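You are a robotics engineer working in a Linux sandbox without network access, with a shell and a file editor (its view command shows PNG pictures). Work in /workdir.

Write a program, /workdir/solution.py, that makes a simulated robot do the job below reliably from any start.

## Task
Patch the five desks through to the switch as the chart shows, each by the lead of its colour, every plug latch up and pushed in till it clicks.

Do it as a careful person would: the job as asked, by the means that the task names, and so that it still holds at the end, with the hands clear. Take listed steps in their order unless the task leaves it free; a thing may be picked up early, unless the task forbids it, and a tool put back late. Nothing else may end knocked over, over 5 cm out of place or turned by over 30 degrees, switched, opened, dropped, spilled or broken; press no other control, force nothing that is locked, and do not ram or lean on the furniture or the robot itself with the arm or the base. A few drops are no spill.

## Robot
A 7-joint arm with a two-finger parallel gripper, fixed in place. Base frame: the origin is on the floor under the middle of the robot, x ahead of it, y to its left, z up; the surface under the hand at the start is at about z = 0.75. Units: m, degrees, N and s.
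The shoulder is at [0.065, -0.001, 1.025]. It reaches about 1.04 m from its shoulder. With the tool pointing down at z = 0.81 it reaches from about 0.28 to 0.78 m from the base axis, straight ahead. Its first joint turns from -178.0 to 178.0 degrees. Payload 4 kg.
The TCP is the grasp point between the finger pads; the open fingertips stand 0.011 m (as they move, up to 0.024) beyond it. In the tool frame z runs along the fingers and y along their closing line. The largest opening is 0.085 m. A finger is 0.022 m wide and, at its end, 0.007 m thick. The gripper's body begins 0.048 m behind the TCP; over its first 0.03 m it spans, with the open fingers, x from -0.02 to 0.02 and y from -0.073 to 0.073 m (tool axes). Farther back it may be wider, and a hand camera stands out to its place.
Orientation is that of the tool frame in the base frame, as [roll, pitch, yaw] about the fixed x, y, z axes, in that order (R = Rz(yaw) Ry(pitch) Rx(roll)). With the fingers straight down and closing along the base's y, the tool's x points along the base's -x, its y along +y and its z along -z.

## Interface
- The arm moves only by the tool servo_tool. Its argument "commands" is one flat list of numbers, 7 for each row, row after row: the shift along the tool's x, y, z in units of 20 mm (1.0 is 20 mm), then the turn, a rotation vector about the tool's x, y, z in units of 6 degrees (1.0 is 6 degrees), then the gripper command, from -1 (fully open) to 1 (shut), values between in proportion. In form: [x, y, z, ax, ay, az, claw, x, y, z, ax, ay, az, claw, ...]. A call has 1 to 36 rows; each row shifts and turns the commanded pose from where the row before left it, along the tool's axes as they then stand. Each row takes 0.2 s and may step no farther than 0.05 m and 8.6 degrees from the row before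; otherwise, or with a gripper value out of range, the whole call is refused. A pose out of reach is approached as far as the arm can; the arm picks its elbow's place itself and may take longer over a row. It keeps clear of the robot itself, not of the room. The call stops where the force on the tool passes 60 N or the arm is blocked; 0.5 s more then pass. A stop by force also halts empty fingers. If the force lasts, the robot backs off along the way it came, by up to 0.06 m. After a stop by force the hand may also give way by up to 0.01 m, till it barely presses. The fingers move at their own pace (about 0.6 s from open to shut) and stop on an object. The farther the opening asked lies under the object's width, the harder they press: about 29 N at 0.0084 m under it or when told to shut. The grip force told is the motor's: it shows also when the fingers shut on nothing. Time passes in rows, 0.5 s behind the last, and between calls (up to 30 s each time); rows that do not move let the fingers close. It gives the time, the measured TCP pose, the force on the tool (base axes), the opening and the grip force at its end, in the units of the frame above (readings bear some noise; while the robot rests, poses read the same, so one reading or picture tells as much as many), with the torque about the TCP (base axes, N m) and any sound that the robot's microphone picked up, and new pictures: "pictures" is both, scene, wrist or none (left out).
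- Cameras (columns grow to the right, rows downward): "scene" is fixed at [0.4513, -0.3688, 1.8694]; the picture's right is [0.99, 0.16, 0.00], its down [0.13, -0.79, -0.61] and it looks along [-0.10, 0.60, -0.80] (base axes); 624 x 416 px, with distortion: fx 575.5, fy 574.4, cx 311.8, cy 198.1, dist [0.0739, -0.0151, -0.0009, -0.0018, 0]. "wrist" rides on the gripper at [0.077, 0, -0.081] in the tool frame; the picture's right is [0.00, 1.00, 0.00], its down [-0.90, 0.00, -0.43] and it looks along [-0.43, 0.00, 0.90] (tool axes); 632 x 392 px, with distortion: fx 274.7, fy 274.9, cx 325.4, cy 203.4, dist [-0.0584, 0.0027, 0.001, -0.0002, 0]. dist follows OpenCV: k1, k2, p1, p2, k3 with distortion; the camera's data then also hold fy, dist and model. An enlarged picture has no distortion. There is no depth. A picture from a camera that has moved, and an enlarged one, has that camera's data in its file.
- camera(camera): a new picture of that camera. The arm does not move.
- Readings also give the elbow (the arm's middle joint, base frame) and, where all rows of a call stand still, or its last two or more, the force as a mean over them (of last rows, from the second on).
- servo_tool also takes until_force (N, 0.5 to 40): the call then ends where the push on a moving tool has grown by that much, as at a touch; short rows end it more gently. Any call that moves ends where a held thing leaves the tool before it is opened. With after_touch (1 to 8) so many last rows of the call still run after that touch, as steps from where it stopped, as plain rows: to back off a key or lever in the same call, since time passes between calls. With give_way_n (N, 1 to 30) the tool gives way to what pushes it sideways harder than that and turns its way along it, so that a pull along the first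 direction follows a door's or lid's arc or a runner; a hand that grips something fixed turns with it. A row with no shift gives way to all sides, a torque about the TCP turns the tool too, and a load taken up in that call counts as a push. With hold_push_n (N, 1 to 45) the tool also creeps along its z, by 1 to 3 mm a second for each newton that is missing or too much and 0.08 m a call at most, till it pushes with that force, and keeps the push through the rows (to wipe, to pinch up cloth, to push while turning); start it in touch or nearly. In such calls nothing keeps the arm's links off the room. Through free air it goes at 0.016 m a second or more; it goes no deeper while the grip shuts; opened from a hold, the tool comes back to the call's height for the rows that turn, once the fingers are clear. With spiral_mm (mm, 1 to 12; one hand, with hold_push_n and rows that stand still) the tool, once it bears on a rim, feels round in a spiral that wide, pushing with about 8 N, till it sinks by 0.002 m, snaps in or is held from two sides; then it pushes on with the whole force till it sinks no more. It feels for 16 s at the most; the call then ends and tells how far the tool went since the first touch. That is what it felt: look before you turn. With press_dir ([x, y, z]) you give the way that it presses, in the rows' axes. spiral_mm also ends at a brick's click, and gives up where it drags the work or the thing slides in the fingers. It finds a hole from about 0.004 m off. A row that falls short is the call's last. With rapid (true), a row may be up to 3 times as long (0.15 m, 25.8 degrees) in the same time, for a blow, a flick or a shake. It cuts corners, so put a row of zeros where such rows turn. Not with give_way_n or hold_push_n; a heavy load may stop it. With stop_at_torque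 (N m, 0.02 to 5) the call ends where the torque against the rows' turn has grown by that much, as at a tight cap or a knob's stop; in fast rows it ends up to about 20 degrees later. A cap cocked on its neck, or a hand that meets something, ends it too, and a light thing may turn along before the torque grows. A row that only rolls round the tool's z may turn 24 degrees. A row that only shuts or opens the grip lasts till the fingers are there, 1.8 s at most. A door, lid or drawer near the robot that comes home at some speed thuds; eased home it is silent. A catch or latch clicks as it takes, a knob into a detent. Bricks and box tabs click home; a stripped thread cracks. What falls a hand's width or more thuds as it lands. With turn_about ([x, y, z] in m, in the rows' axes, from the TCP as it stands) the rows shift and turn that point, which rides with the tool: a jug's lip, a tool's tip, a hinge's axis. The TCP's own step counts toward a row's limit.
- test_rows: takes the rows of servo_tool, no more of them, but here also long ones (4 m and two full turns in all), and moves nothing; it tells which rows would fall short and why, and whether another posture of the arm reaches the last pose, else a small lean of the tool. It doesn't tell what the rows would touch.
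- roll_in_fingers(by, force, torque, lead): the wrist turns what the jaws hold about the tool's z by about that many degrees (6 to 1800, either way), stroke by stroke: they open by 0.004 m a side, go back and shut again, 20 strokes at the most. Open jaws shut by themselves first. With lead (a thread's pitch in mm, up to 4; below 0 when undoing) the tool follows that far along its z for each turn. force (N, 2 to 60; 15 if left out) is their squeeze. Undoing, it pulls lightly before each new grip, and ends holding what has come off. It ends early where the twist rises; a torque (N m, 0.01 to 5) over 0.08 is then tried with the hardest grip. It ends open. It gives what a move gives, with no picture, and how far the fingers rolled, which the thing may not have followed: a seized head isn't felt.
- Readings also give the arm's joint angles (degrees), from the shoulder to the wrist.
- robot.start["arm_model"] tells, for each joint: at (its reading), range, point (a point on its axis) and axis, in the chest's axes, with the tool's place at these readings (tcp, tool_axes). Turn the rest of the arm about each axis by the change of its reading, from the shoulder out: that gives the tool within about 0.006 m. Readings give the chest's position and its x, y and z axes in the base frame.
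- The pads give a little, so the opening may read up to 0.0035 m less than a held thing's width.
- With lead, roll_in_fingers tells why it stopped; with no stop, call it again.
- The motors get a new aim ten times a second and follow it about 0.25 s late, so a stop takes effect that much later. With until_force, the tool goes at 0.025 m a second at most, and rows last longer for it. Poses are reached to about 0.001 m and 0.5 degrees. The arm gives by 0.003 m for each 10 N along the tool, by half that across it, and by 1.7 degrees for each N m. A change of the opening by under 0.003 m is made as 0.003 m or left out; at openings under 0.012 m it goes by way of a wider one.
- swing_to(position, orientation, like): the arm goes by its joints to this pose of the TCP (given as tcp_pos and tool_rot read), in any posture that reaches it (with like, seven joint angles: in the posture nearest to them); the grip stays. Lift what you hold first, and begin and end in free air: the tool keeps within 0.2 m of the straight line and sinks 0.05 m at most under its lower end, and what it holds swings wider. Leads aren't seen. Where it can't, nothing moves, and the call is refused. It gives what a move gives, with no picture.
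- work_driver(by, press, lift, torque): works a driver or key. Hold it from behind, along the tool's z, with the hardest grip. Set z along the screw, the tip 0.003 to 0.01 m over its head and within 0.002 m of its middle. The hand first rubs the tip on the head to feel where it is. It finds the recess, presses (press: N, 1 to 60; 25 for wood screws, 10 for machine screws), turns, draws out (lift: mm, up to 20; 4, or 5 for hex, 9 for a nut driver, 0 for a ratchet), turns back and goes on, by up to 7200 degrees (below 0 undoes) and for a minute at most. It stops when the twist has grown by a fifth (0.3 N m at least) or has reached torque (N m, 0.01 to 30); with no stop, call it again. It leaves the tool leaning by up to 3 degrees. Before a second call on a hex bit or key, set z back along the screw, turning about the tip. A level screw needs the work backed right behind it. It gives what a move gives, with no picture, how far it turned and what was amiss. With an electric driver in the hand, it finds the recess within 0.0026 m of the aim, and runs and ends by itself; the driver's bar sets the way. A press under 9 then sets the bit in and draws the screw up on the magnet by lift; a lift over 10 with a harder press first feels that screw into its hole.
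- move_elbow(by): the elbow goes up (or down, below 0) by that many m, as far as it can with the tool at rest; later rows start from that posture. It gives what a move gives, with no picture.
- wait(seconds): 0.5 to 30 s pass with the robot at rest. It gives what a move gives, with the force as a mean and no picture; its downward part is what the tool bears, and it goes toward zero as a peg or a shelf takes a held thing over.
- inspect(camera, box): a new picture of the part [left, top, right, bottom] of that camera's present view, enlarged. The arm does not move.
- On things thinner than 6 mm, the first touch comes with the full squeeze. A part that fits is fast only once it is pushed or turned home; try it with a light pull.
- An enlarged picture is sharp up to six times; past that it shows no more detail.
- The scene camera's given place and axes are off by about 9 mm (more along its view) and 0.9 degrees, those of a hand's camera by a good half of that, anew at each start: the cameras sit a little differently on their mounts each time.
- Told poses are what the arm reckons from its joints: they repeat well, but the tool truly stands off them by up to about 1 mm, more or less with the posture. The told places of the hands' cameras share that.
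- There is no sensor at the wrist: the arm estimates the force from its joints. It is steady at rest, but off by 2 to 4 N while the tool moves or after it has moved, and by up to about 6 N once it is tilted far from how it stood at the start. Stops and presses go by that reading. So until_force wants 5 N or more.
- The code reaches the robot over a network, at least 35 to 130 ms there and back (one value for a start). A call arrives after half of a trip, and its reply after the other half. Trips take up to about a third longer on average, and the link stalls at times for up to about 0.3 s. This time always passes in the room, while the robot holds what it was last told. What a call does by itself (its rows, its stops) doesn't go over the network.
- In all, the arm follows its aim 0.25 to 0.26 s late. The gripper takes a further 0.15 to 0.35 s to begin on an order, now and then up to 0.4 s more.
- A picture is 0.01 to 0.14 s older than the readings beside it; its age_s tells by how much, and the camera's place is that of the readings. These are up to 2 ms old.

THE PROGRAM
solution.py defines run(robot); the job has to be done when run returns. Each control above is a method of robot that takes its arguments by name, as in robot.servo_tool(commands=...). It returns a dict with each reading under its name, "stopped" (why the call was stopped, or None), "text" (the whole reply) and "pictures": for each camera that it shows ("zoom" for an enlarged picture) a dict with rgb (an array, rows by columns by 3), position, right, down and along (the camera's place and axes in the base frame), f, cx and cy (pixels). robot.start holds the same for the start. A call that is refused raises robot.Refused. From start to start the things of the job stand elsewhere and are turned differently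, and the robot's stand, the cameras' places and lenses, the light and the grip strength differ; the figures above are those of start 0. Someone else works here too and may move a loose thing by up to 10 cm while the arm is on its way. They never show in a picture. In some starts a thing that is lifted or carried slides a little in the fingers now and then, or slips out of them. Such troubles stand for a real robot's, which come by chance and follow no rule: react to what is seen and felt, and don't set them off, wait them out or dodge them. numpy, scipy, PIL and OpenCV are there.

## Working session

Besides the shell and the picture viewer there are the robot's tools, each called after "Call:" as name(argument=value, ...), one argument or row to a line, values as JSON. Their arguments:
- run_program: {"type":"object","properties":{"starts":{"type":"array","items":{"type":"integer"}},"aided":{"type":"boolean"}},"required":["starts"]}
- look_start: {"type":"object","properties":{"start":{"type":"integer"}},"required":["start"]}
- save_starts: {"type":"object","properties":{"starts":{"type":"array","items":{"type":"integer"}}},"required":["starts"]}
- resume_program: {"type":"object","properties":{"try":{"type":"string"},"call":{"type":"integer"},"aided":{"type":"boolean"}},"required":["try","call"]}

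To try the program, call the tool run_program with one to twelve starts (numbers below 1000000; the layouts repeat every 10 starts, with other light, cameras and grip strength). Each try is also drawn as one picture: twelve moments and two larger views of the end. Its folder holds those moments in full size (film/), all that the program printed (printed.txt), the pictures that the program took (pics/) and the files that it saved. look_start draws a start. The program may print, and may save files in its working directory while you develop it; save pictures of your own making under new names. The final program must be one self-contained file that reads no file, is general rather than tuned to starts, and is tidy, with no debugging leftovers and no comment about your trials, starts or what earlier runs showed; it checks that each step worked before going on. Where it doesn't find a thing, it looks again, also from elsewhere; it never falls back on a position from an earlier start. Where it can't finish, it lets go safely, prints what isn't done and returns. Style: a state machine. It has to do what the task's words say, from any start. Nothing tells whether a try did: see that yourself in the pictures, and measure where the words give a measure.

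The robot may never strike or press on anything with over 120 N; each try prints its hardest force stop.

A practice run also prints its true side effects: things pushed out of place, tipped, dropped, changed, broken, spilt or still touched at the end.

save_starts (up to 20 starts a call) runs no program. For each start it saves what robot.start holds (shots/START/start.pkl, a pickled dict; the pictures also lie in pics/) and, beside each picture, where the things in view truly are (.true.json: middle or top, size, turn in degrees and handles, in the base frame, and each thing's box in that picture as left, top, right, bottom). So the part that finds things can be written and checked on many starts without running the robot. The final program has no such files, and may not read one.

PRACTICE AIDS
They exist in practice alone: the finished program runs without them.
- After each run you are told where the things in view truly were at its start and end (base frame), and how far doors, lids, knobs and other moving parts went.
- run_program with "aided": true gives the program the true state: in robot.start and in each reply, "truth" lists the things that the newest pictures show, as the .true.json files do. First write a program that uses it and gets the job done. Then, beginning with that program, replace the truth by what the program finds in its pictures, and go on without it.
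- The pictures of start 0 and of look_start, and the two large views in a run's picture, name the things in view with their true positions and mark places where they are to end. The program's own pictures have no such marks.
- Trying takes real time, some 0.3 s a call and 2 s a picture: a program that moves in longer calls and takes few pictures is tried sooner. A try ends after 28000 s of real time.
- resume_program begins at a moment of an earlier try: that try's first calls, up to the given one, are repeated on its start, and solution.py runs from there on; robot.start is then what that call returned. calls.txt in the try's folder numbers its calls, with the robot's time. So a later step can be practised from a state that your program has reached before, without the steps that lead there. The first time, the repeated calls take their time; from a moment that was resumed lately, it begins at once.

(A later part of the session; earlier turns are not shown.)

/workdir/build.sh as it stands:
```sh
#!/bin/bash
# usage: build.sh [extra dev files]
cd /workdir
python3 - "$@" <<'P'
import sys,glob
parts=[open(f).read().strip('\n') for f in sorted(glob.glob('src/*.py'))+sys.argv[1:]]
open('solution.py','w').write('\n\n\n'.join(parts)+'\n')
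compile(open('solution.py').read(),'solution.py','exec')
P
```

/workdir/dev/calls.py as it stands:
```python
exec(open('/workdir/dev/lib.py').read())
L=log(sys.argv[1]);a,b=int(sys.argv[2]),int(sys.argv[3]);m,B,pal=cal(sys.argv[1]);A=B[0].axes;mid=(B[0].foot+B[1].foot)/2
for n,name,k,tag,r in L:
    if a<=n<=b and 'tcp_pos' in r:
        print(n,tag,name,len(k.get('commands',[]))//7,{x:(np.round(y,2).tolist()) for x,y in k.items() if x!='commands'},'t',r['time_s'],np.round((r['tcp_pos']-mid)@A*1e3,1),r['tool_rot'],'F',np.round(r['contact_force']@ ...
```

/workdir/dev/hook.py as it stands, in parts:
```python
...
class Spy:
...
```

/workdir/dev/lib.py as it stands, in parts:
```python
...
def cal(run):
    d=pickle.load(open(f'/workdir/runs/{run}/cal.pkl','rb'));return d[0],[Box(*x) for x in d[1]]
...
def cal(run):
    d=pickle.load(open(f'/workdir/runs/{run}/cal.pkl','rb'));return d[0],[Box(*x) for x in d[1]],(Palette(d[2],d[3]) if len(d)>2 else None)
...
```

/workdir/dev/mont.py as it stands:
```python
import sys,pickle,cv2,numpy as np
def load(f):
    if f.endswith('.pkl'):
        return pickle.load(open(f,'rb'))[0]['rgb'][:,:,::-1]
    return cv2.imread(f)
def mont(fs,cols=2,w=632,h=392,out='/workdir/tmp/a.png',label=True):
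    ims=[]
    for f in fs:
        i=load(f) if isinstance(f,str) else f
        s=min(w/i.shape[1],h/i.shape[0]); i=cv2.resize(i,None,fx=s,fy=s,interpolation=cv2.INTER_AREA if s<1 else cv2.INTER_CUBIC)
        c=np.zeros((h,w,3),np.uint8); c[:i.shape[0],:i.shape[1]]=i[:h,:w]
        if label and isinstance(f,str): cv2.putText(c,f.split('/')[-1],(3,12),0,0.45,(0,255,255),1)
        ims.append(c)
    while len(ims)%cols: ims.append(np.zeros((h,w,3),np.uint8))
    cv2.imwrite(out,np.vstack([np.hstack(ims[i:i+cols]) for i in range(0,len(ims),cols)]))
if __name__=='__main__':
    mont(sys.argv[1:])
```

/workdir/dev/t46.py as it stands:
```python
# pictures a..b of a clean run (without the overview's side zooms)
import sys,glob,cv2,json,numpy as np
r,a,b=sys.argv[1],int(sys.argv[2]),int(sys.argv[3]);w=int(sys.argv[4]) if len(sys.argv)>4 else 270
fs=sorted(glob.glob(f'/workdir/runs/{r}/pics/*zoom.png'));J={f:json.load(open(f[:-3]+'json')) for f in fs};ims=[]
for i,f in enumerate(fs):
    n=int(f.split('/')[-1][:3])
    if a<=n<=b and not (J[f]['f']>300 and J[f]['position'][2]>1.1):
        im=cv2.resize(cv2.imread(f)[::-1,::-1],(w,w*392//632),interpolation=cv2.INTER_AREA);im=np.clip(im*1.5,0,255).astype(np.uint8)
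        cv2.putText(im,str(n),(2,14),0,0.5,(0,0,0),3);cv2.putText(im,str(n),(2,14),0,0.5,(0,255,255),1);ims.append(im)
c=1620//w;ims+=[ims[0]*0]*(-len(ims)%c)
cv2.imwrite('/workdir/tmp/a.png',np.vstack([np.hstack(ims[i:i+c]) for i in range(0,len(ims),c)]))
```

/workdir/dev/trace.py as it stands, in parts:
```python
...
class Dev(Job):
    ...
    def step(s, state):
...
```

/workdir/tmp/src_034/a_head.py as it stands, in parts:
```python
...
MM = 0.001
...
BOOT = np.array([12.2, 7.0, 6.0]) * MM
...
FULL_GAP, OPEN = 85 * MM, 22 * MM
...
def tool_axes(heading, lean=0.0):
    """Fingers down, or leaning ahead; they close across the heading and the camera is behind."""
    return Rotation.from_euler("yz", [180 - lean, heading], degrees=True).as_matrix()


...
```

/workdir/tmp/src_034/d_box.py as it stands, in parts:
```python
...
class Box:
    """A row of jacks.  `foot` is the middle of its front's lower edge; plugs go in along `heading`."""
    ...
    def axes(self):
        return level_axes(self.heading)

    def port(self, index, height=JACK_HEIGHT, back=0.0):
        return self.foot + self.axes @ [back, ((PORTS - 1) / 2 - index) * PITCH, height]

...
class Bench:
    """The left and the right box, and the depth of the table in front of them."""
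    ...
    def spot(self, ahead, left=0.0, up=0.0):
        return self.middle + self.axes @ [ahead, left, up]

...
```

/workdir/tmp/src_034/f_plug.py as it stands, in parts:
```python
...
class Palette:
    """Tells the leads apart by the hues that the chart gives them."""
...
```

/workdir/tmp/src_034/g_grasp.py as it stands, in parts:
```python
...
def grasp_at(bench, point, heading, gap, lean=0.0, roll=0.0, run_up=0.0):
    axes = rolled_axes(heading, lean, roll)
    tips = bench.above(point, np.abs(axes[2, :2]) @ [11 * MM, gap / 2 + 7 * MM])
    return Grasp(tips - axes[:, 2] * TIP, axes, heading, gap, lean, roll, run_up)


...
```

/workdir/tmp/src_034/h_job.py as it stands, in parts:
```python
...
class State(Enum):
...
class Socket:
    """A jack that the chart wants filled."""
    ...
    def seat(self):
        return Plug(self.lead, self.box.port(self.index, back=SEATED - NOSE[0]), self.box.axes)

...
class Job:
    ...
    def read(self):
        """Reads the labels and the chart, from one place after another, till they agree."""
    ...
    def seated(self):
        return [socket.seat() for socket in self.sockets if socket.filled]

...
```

View /workdir/tmp/a.png

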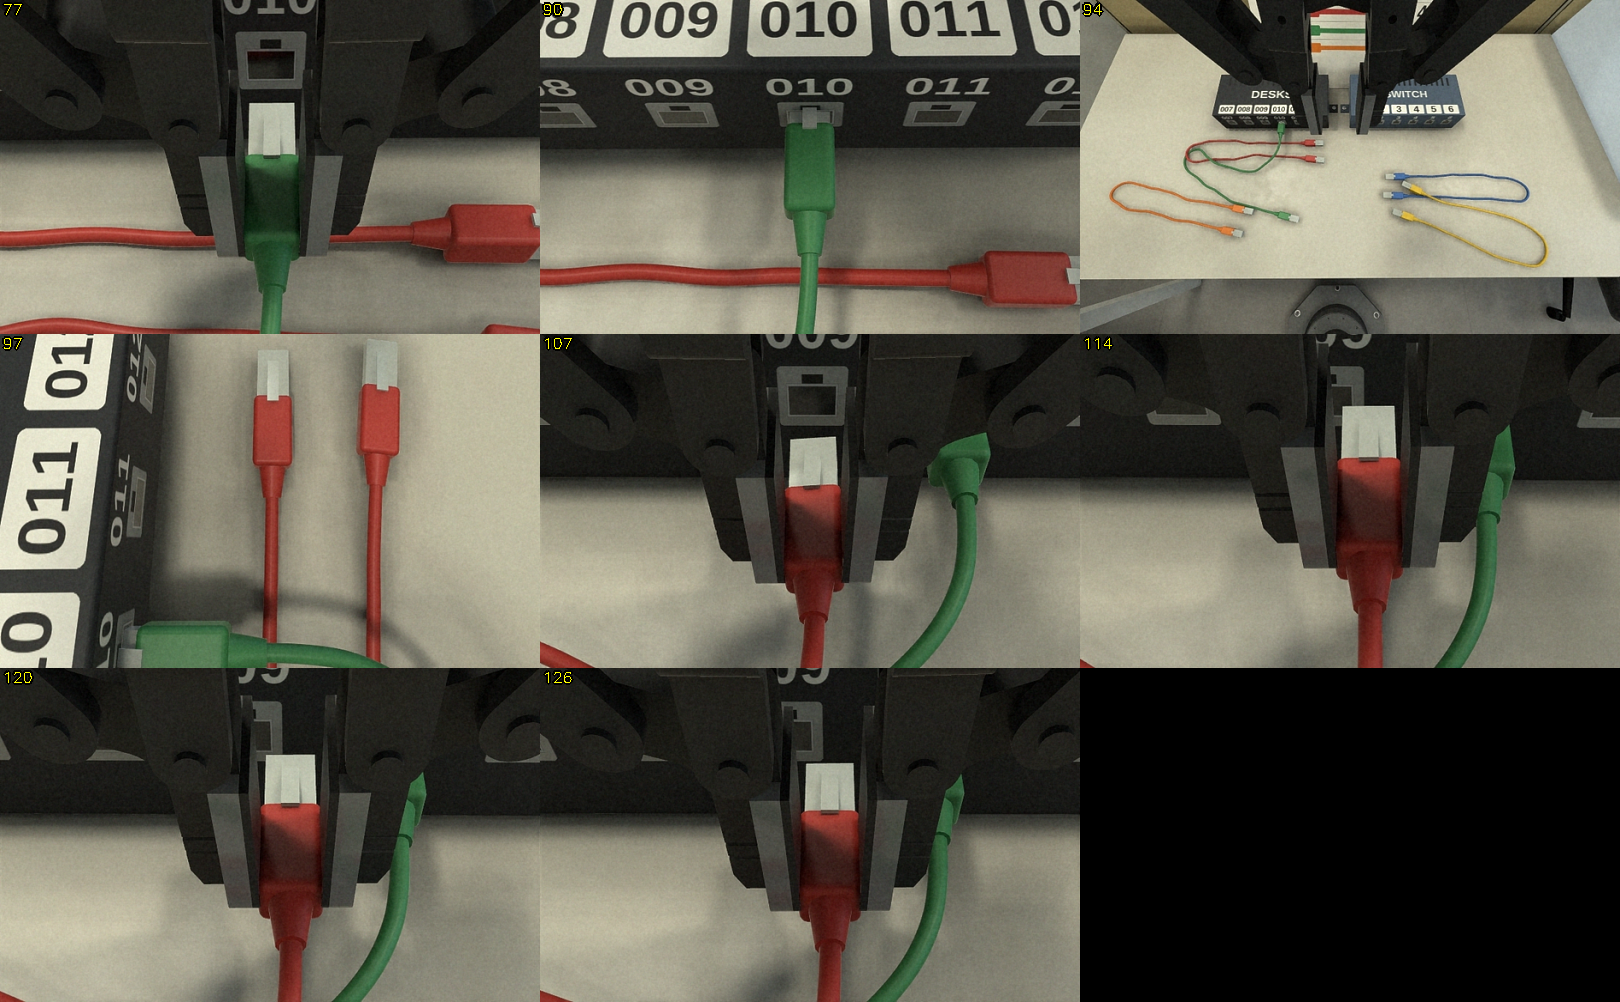

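```bash
cd /workdir && python3 dev/t46.py 034_start5421 330 900 162; echo "MAX_ROUNDS = 4
Dev.check = lambda s: State.RETIRE" > dev/x10.py; ./build.sh dev/hook.py dev/trace.py dev/x10.py
```

```text
(no output)
```

Call:
run_program(
  starts=[5421],
  aided=true,
)

```text
start 5421: the program ran to its end; ended at 263 s after 106 calls; force stops 0; side effects: none; picture: runs/035_start5421/film.png
truly, at the start (base frame, m): yellow patch lead middle [0.483, 0.253, 0.754]; yellow plug middle [0.414, 0.399, 0.756], turned 16.0 degrees; yellow plug middle [0.454, 0.41, 0.756], turned 16.0 degrees; blue patch lead middle [0.61, 0.191, 0.753]; blue plug middle [0.484, 0.293, 0.756], turned 44.0 degrees; blue plug middle [0.514, 0.322, 0.756], turned 44.0 degrees; red patch lead middle [0.318, 0.61, 0.754]; red plug middle [0.416, 0.478, 0.756], turned -143.0 degrees; red plug middle [0.44, 0.51, 0.756], turned -135.0 degrees; green patch lead middle [0.246, 0.644, 0.754]; green plug middle [0.28, 0.49, 0.756], turned -155.0 degrees; green plug middle [0.347, 0.511, 0.756], turned -141.0 degrees; orange patch lead middle [0.226, 0.466, 0.753]; orange plug middle [0.292, 0.318, 0.756], turned -149.0 degrees; orange plug middle [0.327, 0.34, 0.756], turned -148.0 degrees
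truly, at the end (base frame, m): yellow patch lead middle [0.353, 0.442, 0.763]; yellow plug middle [0.333, 0.657, 0.78], turned -45.0 degrees; yellow plug middle [0.572, 0.418, 0.78], turned -46.0 degrees; blue patch lead middle [0.684, 0.118, 0.753]; blue plug middle [0.557, 0.219, 0.756], turned 44.0 degrees; blue plug middle [0.589, 0.249, 0.756], turned 44.0 degrees; red patch lead middle [0.318, 0.61, 0.754]; red plug middle [0.416, 0.478, 0.756], turned -143.0 degrees; red plug middle [0.44, 0.51, 0.756], turned -135.0 degrees; green patch lead middle [0.246, 0.644, 0.754]; green plug middle [0.28, 0.49, 0.756], turned -155.0 degrees; green plug middle [0.347, 0.511, 0.756], turned -141.0 degrees; orange patch lead middle [0.126, 0.627, 0.753]; orange plug middle [0.193, 0.482, 0.756], turned -147.0 degrees; orange plug middle [0.233, 0.503, 0.756], turned -146.0 degrees
Not done: blue lead in 008
Not done: blue lead in 1
Not done: red lead in 009
Not done: red lead in 4
Not done: green lead in 010
Not done: green lead in 3
Not done: orange lead in 012
Not done: orange lead in 6
```

```bash
cd /workdir && cp tmp/final_034.py solution.py; sed -n '/INSPECT red/,$p' runs/035_start5421/notes.txt | cut -c1-160 | head -50
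```

```text
(no output)
```

View /workdir/tmp/a.png

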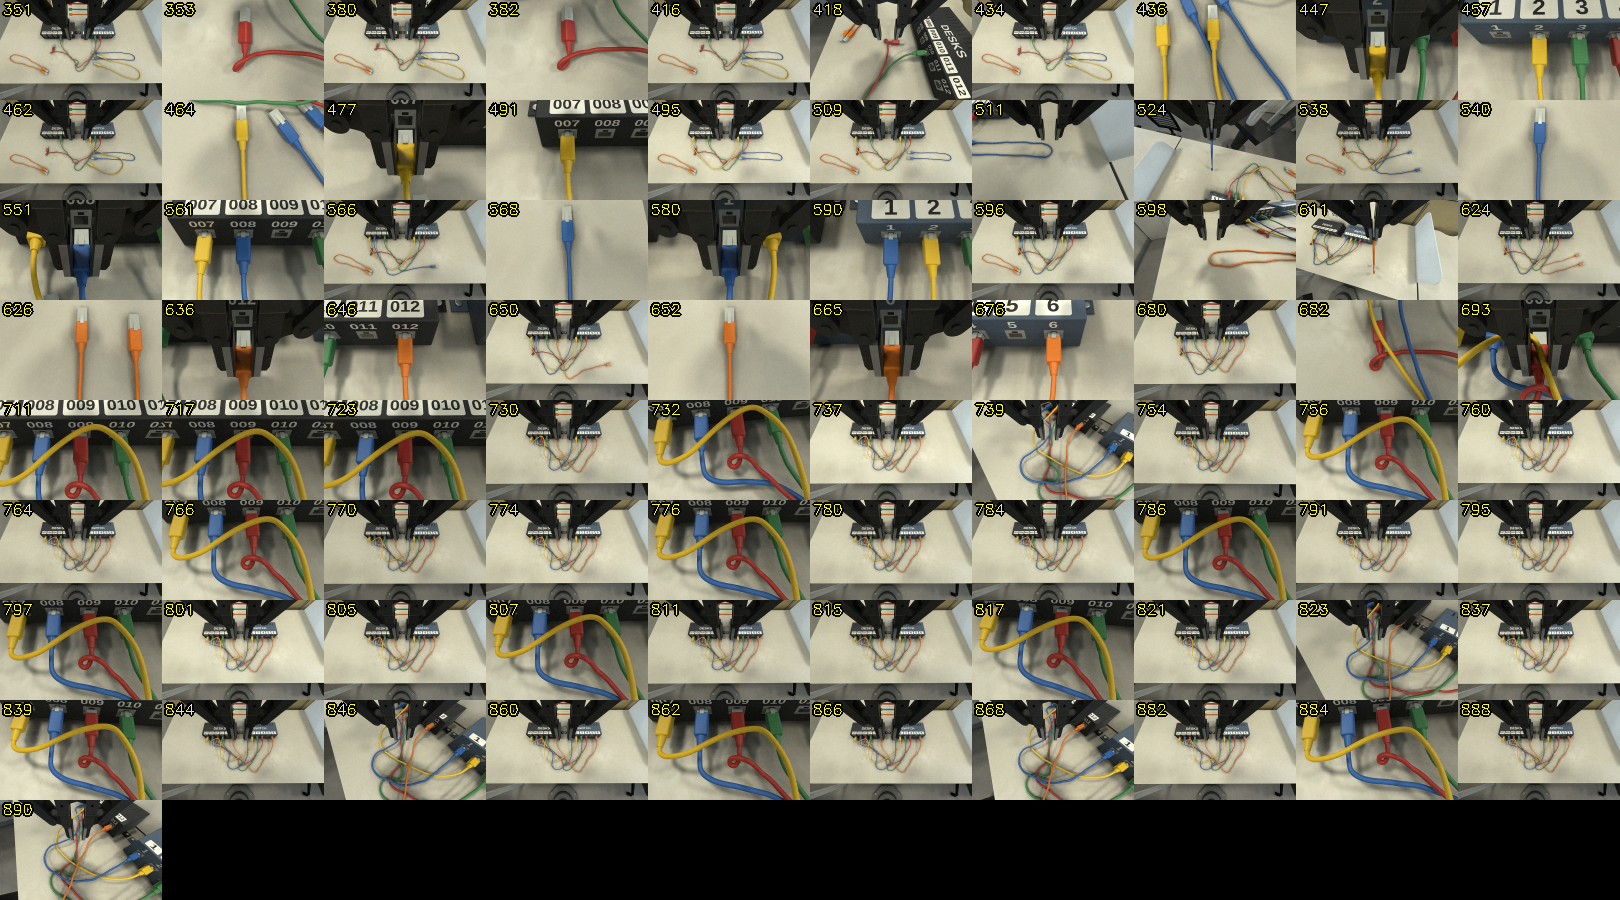

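```bash
cd /workdir && cat dev/hook.py dev/trace.py | cut -c1-200; ls runs/034_start5421/pics/*.json | head -16 | xargs -n1 basename | tr '\n' ' '; grep -n inspect runs/034_start5421/calls.txt | sed -n '24,36p' | cut -d' ' -f1,2 | tr '\n' ' '
```

```text
# ---------------------------------------------------------------- development only
import pickle, time
_notes = None
def note(*w):
    global _notes
    if _notes is None: _notes = open('notes.txt', 'w')
    print(*w, file=_notes, flush=True)
class Spy:
    def __init__(s, robot):
        s._r = robot; s.start = robot.start; s.Refused = robot.Refused; s.n = 0; s.truth = robot.start.get('truth'); s.last = robot.start; s.tag=''; s.part = 0; s.log = open('log00.pkl', 'wb')
    def __getattr__(s, name):
        def call(**k):
            rep = getattr(s._r, name)(**k); s.n += 1
            if 'tcp_pos' in rep: s.last = rep
            if rep.get('pictures') and 'truth' in rep: s.truth = rep['truth']
            if s.log.tell() > 25e6: s.part += 1; s.log = open(f'log{s.part:02d}.pkl', 'wb')
            pickle.dump((s.n, name, k, s.tag, {a: b for a, b in rep.items() if a != 'text'}), s.log); s.log.flush()
            if rep['stopped'] and 'as much as was asked' not in rep['stopped']: note(f'   [{s.n}] STOP', rep['stopped'][:110])
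            if rep.get('heard') and rep['heard'] != 'snap': note(f'   [{s.n}] heard', rep['heard'], rep.get('contact_force'))
            if any(a.startswith('out of reach') for a in rep): note(f'   [{s.n}] SHORT', [str(b)[:90] for a, b in rep.items() if a.startswith('out of reach')])
            return rep
        return call
np.set_printoptions(precision=4, suppress=True, linewidth=200)
def _fmt(x):
    if isinstance(x, Plug):
        r = Rotation.from_matrix(x.axes).as_euler('ZYX', degrees=True)
        return f'P{x.lead}({x.pos[0]:.4f},{x.pos[1]:.4f},{x.pos[2]:.4f} y{r[0]:.1f} p{r[1]:.1f} r{r[2]:.1f} s{x.score:.2f})'
    if isinstance(x, Grasp): return f'G(gap{x.gap*1e3:.0f} roll{np.degrees(np.arcsin(x.axes[2,1])):.0f} run{x.run_up*1e3:.0f})'
    if isinstance(x, tuple): return ' '.join(_fmt(y) for y in x)
    if isinstance(x, np.ndarray): return str(np.round(x, 1 if np.abs(x).max() > 0.9 else 4))
    if isinstance(x, (float, np.floating)): return f'{x:.4f}'
    return str(x).replace('\n', '')
class Dev(Job):
    def say(s, *w): note('   ', f'[{s.robot.n}]', *[_fmt(x) for x in w])
    def recover(s, state, trouble):
        import traceback; note('    EXC', traceback.format_exc().strip().split('\n')[-1]); open('exc.txt', 'a').write(traceback.format_exc())
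        return Job.recover(s, state, trouble)
    def step(s, state):
        s.robot.tag = state.name
        pickle.dump((s.robot.n, state.name, {k: (dict(v.__dict__) if isinstance(v, Plug) else v) for k, v in s.__dict__.items() if k in ('plug', 'held', 'jack')},
                     [(k.lead, s.boxes.index(k.box), k.index, k.filled, k is getattr(s, 'socket', None)) for k in s.sockets]), s.states); s.states.flush()
        new = Job.step(s, state)
        if state is State.PICK: note(f'[{s.robot.n}] t={s.robot.last["time_s"]:.0f}', new.name, s.socket.name, _fmt(s.plug))
        if state is State.READ and new is State.CHOOSE:
            pickle.dump((s.eye.mount, [(b.foot, b.heading) for b in s.boxes], s.palette.white, s.palette.hues, s.bench.depth), open('cal.pkl', 'wb'))
        if state in (State.INSPECT, State.ALIGN) and s.robot.truth:
            ref = s.plug if state is State.INSPECT else s.in_hand()
            c = [t for t in s.robot.truth if 'plug' in t['name'] and t['name'].split()[0] == colour_name(s.palette.hues[ref.lead])]
            if c:
                t = min(c, key=lambda t: np.linalg.norm(t['centre'] - ref.pos))
                note('        truth-est', np.round((t['centre'] - ref.at(3.9e-3)) @ ref.axes * 1e3, 1), 'yaw', round(wrap(t['yaw'] + 90 - ref.heading), 1), 'tilt', t['tilt'], 'q', np.round(s.arm.joint
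        if new.value != state.value + 1 and state not in (State.CHOOSE, State.PICK, State.TOW, State.LAY_OUT) and not (state is State.RELEASE and s.socket.filled) : note(f'    [{s.robot.n}] {state.nam
        return new
def run(robot):
    j = Dev(Spy(robot)); j.states = open('states.pkl', 'wb'); j.run(); note('time', j.robot.last['time_s'], 'calls', j.robot.n, 'rounds', j.rounds)
000_scene.json 000_wrist.json 005_zoom.json 007_zoom.json 010_zoom.json 012_zoom.json 015_zoom.json 017_zoom.json 020_zoom.json 022_zoom.json 025_zoom.json 027_zoom.json 028_zoom.json 029_zoom.json 044_zoom.json 045_zoom.json 76:76 149.8 78:78 155.2 87:87 173.8 92:92 186.4 97:97 207.9 102:102 229.6 114:114 267.7 115:115 267.8 116:116 267.8 118:118 272.8 127:127 295.1 137:137 308.9 139:139 323.4 
```

```bash
cd /workdir && cat > /tmp/q.py <<'EOF'
exec(open('/workdir/dev/lib.py').read())
R='/workdir/runs/034_start5421'
calls=[int(l.split()[0]) for l in open(R+'/calls.txt') if 'inspect' in l]
fs=sorted(glob.glob(R+'/pics/*zoom.png'));print(len(calls),len(fs))
print([(c,int(f.split('/')[-1][:3])) for c,f in zip(calls,fs)][:34])
def pic(n):
    j=json.load(open(f'{R}/pics/{n:03d}_zoom.json'));j['rgb']=cv2.imread(f'{R}/pics/{n:03d}_zoom.png')[:,:,::-1];return j
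d=pickle.load(open('/workdir/runs/035_start5421/cal.pkl','rb'));print(d)
EOF
python3 /tmp/q.py; sed -n '76,104p' runs/034_start5421/calls.txt | awk '{printf "%s:%s%s ",$1,$2,substr($4,1,1)}'
```

```text
240 240
[(4, 5), (6, 7), (8, 10), (10, 12), (12, 15), (14, 17), (16, 20), (18, 22), (20, 25), (22, 27), (23, 28), (24, 29), (35, 44), (36, 45), (37, 46), (48, 61), (49, 62), (50, 63), (52, 66), (61, 77), (72, 90), (74, 92), (75, 93), (76, 94), (78, 97), (87, 107), (92, 114), (97, 120), (102, 126), (114, 140), (115, 141), (116, 142), (118, 144), (127, 155)]
(array([-0.,  0., -0.,  0.,  0.,  0.]), [(array([0.41, 0.6 , 0.75]), 45.03115852754095), (array([0.62, 0.39, 0.75]), 45.04444596510036)], array([129.62, 126.74, 109.65], dtype=float32), array([ 48.18, 218.44,   1.99, 139.07,  25.57]), np.float64(0.3180000000000002))
76:149.8i 77:155.2s 78:155.2i 79:156.7s 80:157.9s 81:161.1s 82:162.1s 83:163.2s 84:167.1s 85:171.9s 86:173.7s 87:173.8i 88:175.3s 89:176.7s 90:184.7s 91:186.3s 92:186.4i 93:187.9s 94:189.1s 95:206.3s 96:207.9s 97:207.9i 98:209.5s 99:210.8s 100:228.0s 101:229.5s 102:229.6i 103:231.1s 104:232.5s 
```

```bash
cd /workdir && python3 - <<'EOF'
import pickle,numpy as np
d=pickle.load(open('/workdir/runs/035_start5421/cal.pkl','rb'))
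open('/workdir/dev/x11.py','w').write(f'''
def run(robot):
    r = Spy(robot); r.start = dict(robot.start, pictures=robot.camera(camera="wrist")["pictures"])
    j = Dev(r); j.states = open('states.pkl', 'wb')
    j.eye.mount = np.array({d[0].tolist()}); j.boxes = [Box(np.array(f), h) for f, h in {[(f.tolist(),float(h)) for f,h in d[1]]}]
    j.bench = Bench(j.boxes, 0.318); j.palette = Palette(np.array({d[2].tolist()}), {d[3].tolist()})
    pickle.dump((j.eye.mount, [(b.foot, b.heading) for b in j.boxes], j.palette.white, j.palette.hues, j.bench.depth), open('cal.pkl', 'wb'))
    j.sockets = [Socket(3, j.boxes[0], 3, 'green', True), Socket(2, j.boxes[0], 2, 'red')]; j.socket = j.sockets[1]
    j.plan = type('P', (), dict(bench=j.bench, seated=j.seated()))
    j.plug = j.socket.seat(); j.arm.claw = 1.0; j.jack = j.boxes[0].port(2)
    p = j.bench.spot(-0.1, 0, BOOT[2]); g = grasp_at(j.bench, p - j.bench.axes[:, 0] * 2 * MM, j.bench.heading, OPEN, j.socket.lean)
    j.held = g.axes.T @ (p - g.pos), tool_axes(0, g.lean).T
    state = State.ALIGN
    while state in (State.ALIGN, State.ENTER, State.PUSH): state = j.step(state)
''')
EOF
./build.sh dev/hook.py dev/trace.py dev/x11.py
```

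```text
(no output)
```

Call:
resume_program(
  try="034_start5421",
  call=86,
  aided=true,
)

```text
start 5421: the program ran to its end; ended at 254 s after 21 calls; force stops 0; side effects: patch red lead b is still touched; picture: runs/036_start5421/film.png
truly, at the start (base frame, m): yellow patch lead middle [0.483, 0.253, 0.754]; yellow plug middle [0.414, 0.399, 0.756], turned 16.0 degrees; yellow plug middle [0.454, 0.41, 0.756], turned 16.0 degrees; blue patch lead middle [0.61, 0.191, 0.753]; blue plug middle [0.484, 0.293, 0.756], turned 44.0 degrees; blue plug middle [0.514, 0.322, 0.756], turned 44.0 degrees; red patch lead middle [0.318, 0.61, 0.754]; red plug middle [0.416, 0.478, 0.756], turned -143.0 degrees; red plug middle [0.44, 0.51, 0.756], turned -135.0 degrees; green patch lead middle [0.246, 0.644, 0.754]; green plug middle [0.28, 0.49, 0.756], turned -155.0 degrees; green plug middle [0.347, 0.511, 0.756], turned -141.0 degrees; orange patch lead middle [0.226, 0.466, 0.753]; orange plug middle [0.292, 0.318, 0.756], turned -149.0 degrees; orange plug middle [0.327, 0.34, 0.756], turned -148.0 degrees
truly, at the end (base frame, m): yellow patch lead middle [0.56, 0.117, 0.753]; yellow plug middle [0.467, 0.252, 0.756], turned 25.0 degrees; yellow plug middle [0.524, 0.273, 0.757], turned 17.0 degrees; blue patch lead middle [0.613, 0.189, 0.753]; blue plug middle [0.485, 0.292, 0.756], turned 43.0 degrees; blue plug middle [0.52, 0.316, 0.756], turned 46.0 degrees; red patch lead middle [0.302, 0.592, 0.763]; red plug middle [0.411, 0.469, 0.758], turned -131.0 degrees; red plug middle [0.369, 0.575, 0.787], turned -45.0 degrees; green patch lead middle [0.26, 0.582, 0.759]; green plug middle [0.292, 0.421, 0.756], turned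 -153.0 degrees; green plug middle [0.414, 0.577, 0.78], turned -45.0 degrees; orange patch lead middle [0.128, 0.628, 0.753]; orange plug middle [0.194, 0.483, 0.756], turned -147.0 degrees; orange plug middle [0.235, 0.503, 0.756], turned -146.0 degrees; patch chart middle [0.682, 0.622, 0.883], turned -46.0 degrees
```

```bash
cd /workdir && cp tmp/final_034.py solution.py; R=$(ls runs | tail -1); echo $R; cut -c1-170 runs/$R/notes.txt; python3 dev/calls.py $R 1 14 | sed 's/ q \[[^]]*\]//' | cut -c1-300
```

```text
036_start5421
    [1] align P2(0.3617,0.5765,0.7787 y45.3 p-0.5 r-0.3 s0.59) [-0.4 -0.5 -3.1] True [-0.   0.1 -0.3] 0.0000
        truth-est [0.9 0.1 0.2] yaw -0.3 tilt 91 q [  45   65  -47   61 -132  -68  -43]
    [3] met 0.0003
    [4] spiral -0.0010
    [5] ENTER -> ALIGN
    [6] align P2(0.3694,0.5698,0.7829 y45.7 p3.7 r0.3 s0.69) [-0.   0.4 -1.2] True False 0.0000
        truth-est [0.1 0.4 1.3] yaw 0.5 tilt 86 q [  44   66  -48   58 -133  -71  -40]
    [8] met -0.0007
    [9] spiral -0.0007
    [10] ENTER -> ALIGN
    [11] align P2(0.3707,0.5701,0.7831 y44.9 p0.8 r0.2 s0.65) [ 0.2863 -0.5067  0.8766] True False 0.0000
        truth-est [-0.2  0.4 -0. ] yaw 0.1 tilt 89 q [  43   64  -48   63 -131  -66  -44]
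    [13] met -0.0005
    [14] spiral -0.0003
    [15] ENTER -> ALIGN
    [16] align P2(0.3712,0.5695,0.7807 y45.1 p0.0 r0.1 s0.61) [ 0.0851  0.259  -0.5054] True False 0.0000
        truth-est [-0.2  1.1  0.3] yaw -0.1 tilt 90 q [  42   64  -48   65 -130  -65  -45]
    [18] met -0.0002
    [19] spiral 0.0017
    [20] ENTER -> SET_DOWN
2 ENTER servo_tool 4 {} t 175.4 [-38.1 169.   52.7] [179.9, 3.4, -135.2] F [-0.6  1.   1.8] T [0.03, -0.26, 0.1] gap 0.0143 39.9  
3 ENTER servo_tool 6 {'until_force': 8} t 176.8 [-32.7 169.3  52.7] [179.8, 3.2, -135.0] F [-2.4  1.   1.9] T [0.01, -0.45, 0.02] gap 0.0143 40.0  stopped in row 4: the force on the tool changed by as much a
4 ENTER servo_tool 10 {'hold_push_n': 15, 'press_dir': [-1.0, 0.0, 0.06], 'spiral_mm': 3} t 186.8 [-33.6 160.4  58.5] [179.7, 2.1, -134.5] F [-12.7   1.6   5.8] T [-0.08, -0.45, 0.0] gap 0.014 39.9  
5 ENTER servo_tool 5 {} t 188.4 [-51.3 158.3  56.7] [179.7, 2.1, -134.5] F [-0.6  0.6  2. ] T [0.17, -0.11, 0.25] gap 0.014 40.1  
7 ENTER servo_tool 4 {} t 190.0 [-38.8 161.   55.8] [179.9, 4.6, -134.8] F [-0.6 -0.4  2.6] T [0.07, -0.08, 0.05] gap 0.014 39.8  
8 ENTER servo_tool 6 {'until_force': 8} t 191.3 [-34.3 161.4  56.8] [179.9, 4.5, -134.9] F [-1.3  0.1  1.9] T [0.11, -0.12, 0.27] gap 0.014 40.5  stopped in row 4: the force on the tool changed by as much a
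9 ENTER servo_tool 10 {'hold_push_n': 15, 'press_dir': [-1.0, -0.0, 0.09], 'spiral_mm': 3} t 208.5 [-34.3 158.7  57.4] [178.8, 4.6, -134.5] F [-11.8   2.8   5.9] T [0.1, -0.26, 0.15] gap 0.014 39.5  
10 ENTER servo_tool 5 {} t 210.1 [-51.8 158.3  55.8] [179.8, 5.3, -135.1] F [-0.3  0.8  2. ] T [0.04, -0.17, 0.08] gap 0.014 39.5  
12 ENTER servo_tool 4 {} t 211.7 [-38.9 161.4  54.3] [-179.8, 5.8, -135.0] F [-1.4  1.1  1.5] T [0.03, -0.37, 0.14] gap 0.014 39.8  
13 ENTER servo_tool 6 {'until_force': 8} t 213.0 [-34.8 161.7  54. ] [-179.8, 5.6, -135.1] F [-1.9  1.8  2.3] T [0.02, -0.2, 0.01] gap 0.014 40.1  stopped in row 4: the force on the tool changed by as much a
14 ENTER servo_tool 10 {'hold_push_n': 15, 'press_dir': [-0.99, 0.0, 0.1], 'spiral_mm': 3} t 230.2 [-34.5 157.5  55.1] [178.7, 5.2, -134.9] F [-12.    2.1   5.4] T [0.01, -0.54, 0.15] gap 0.014 40.5  
```

```bash
cd /workdir && md5sum solution.py tmp/final_034.py && wc -l src/*.py solution.py && cat src/b_arm.py
```

```text
e697aa994481ed6cd6446eb5092ac51c  solution.py
e697aa994481ed6cd6446eb5092ac51c  tmp/final_034.py
    85 src/a_head.py
   134 src/b_arm.py
    77 src/c_cam.py
   187 src/d_box.py
   118 src/e_read.py
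   379 src/f_plug.py
   414 src/g_grasp.py
   856 src/h_job.py
  2229 solution.py
  4479 total
class Arm:
    """Absolute moves on top of the robot's relative rows."""

    def __init__(self, robot):
        self.robot = robot
        self.claw = -1.0
        self.heard = ""
        self.note(robot.start)
        self.aim_here()

    def note(self, reply):
        self.pos = np.array(reply["tcp_pos"], float)
        self.axes = Rotation.from_euler("xyz", reply["tool_rot"], degrees=True).as_matrix()
        self.force = np.array(reply["contact_force"], float)
        self.gap = reply["finger_gap"]
        self.joints = reply["joint angles"]
        self.stopped = reply["stopped"]
        self.fell_short = any(key.startswith("out of reach") for key in reply)
        self.heard += str(reply.get("heard") or "")

    def aim_here(self):
        self.aim, self.aim_axes = self.pos.copy(), self.axes.copy()

    @property
    def heading(self):
        return bearing(self.aim_axes[:, 1]) - 90

    @property
    def lean(self):
        z = self.aim_axes[:, 2]
        return math.degrees(math.atan2(z @ level_axes(self.heading)[:, 0], -z[2]))

    def follow(self, poses, rest=1, **options):
        """Runs through the poses, one row each.  True if nothing stopped the move."""
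        while poses:
            batch, poses = poses[:34], poses[34:]
            rows, pos, axes = [], self.aim, self.aim_axes
            for to, to_axes in batch:
                turn = Rotation.from_matrix(axes.T @ to_axes).as_rotvec(degrees=True)
                rows += [*(axes.T @ (to - pos) / 0.02), *(turn / 6), self.claw]
                pos, axes = to, to_axes
            if not poses:
                rows += [0, 0, 0, 0, 0, 0, self.claw] * rest
            self.note(self.robot.servo_tool(commands=[float(r) for r in rows], **options))
            if self.stopped and "row's line" in self.stopped:
                way = unit(pos - self.aim)
                self.aim = self.aim + way * ((self.pos - self.aim) @ way)
                if not np.allclose(axes, self.aim_axes, atol=0.01):
                    self.aim_axes = self.axes.copy()
                return False
            if self.stopped or self.fell_short:
                self.aim_here()
                return False
            self.aim, self.aim_axes = pos.copy(), axes.copy()
        if np.linalg.norm(self.force) < 6:
            # The commanded pose isn't reported; unloaded readings scatter round it.
            slip = Rotation.from_matrix(self.aim_axes.T @ self.axes).as_rotvec()
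            self.aim = self.aim + 0.3 * (self.pos - self.aim)
            self.aim_axes = self.aim_axes @ Rotation.from_rotvec(0.3 * slip).as_matrix()
        return True

    def line(self, to, axes=None, step=0.03, **options):
        """A straight move, with at most a small turn."""
        axes = self.aim_axes if axes is None else axes
        turn = Rotation.from_matrix(self.aim_axes.T @ axes).as_rotvec()
        n = max(1, math.ceil(np.linalg.norm(to - self.aim) / step),
                math.ceil(math.degrees(np.linalg.norm(turn)) / 5))
        return self.follow([(self.aim + (to - self.aim) * s,
                             self.aim_axes @ Rotation.from_rotvec(turn * s).as_matrix())
                            for s in np.arange(1, n + 1) / n], **options)

    def turn_to(self, to, heading):
        """The turn to that pose which doesn't pass the heading that faces the robot."""
        before, after = bearing(self.aim - SHOULDER), bearing(to - SHOULDER)
        return wrap(heading - after) - wrap(self.heading - before) + wrap(after - before)

    def travel(self, to, heading, lean=0.0, step=0.04, spin=7.5, **options):
        """A move with any turn."""
        turn, tilt = self.turn_to(to, heading), lean - self.lean
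        roll = Rotation.from_matrix(tool_axes(self.heading, self.lean).T @ self.aim_axes)
        angle = math.hypot(turn, tilt) + math.degrees(roll.magnitude())
        n = max(1, math.ceil(np.linalg.norm(to - self.aim) / step), math.ceil(angle / spin))
        return self.follow([(self.aim + (to - self.aim) * s,
                             tool_axes(self.heading + turn * s, self.lean + tilt * s)
                             @ Rotation.from_rotvec(roll.as_rotvec() * (1 - s)).as_matrix())
                            for s in np.arange(1, n + 1) / n], rest=2, **options)

    def rise_to(self, z, step=0.03):
        return self.aim[2] >= z or self.line(np.append(self.aim[:2], z), step=step, rest=0)

    def touch(self, way, force=6.0):
        """Moves along `way` till it meets something.  True if it did."""
        return not self.line(self.aim + way, step=4 * MM, rest=0, until_force=force)

    def open_to(self, gap):
        claw = 1 - 2 * gap / FULL_GAP
        if claw != self.claw:
            self.claw = claw
            self.follow([(self.aim, self.aim_axes)], rest=0)

    def press(self, way, force, rows, **options):
        """Pushes along `way` (base axes) with a steady force."""
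        if self.follow([(self.aim, self.aim_axes)] * rows, rest=0, hold_push_n=force,
                       press_dir=[float(v) for v in self.aim_axes.T @ way], **options):
            self.aim = self.aim + way * ((self.pos - self.aim - GIVE * self.force) @ way)

    def relax(self, way):
        """Takes a push along `way` off."""
        self.line(self.aim + way * (GIVE * self.force @ way), step=6 * MM)

    def reset_posture(self):
        """Elbow up and away from the mast, and the last joint mid-range when the camera is behind the fingers."""
        azimuth = bearing(self.pos - SHOULDER)
        for reach, height, lean in ((0.42, 1.12, 0), (0.5, 1.15, 20), (0.35, 1.2, 10), (0.58, 1.25, 50)):
            for side in (-1, 1):
                pos = SHOULDER * [1, 1, 0] + level_axes(azimuth) @ [reach, 0, height]
                rot = Rotation.from_matrix(tool_axes(azimuth, lean)).as_euler("xyz", degrees=True)
                like = [azimuth + side * 20, 25, side * 30, 85, side * 160, -75, 0]
                try:
                    self.note(self.robot.swing_to(position=pos.tolist(), orientation=rot.tolist(), like=like))
                except self.robot.Refused:
                    continue
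                self.aim_here()
                if self.joints[5] < 0:
                    return True
        return False

    def raise_elbow(self):
        try:
            self.note(self.robot.move_elbow(by=0.3))
        except self.robot.Refused:
            pass
```

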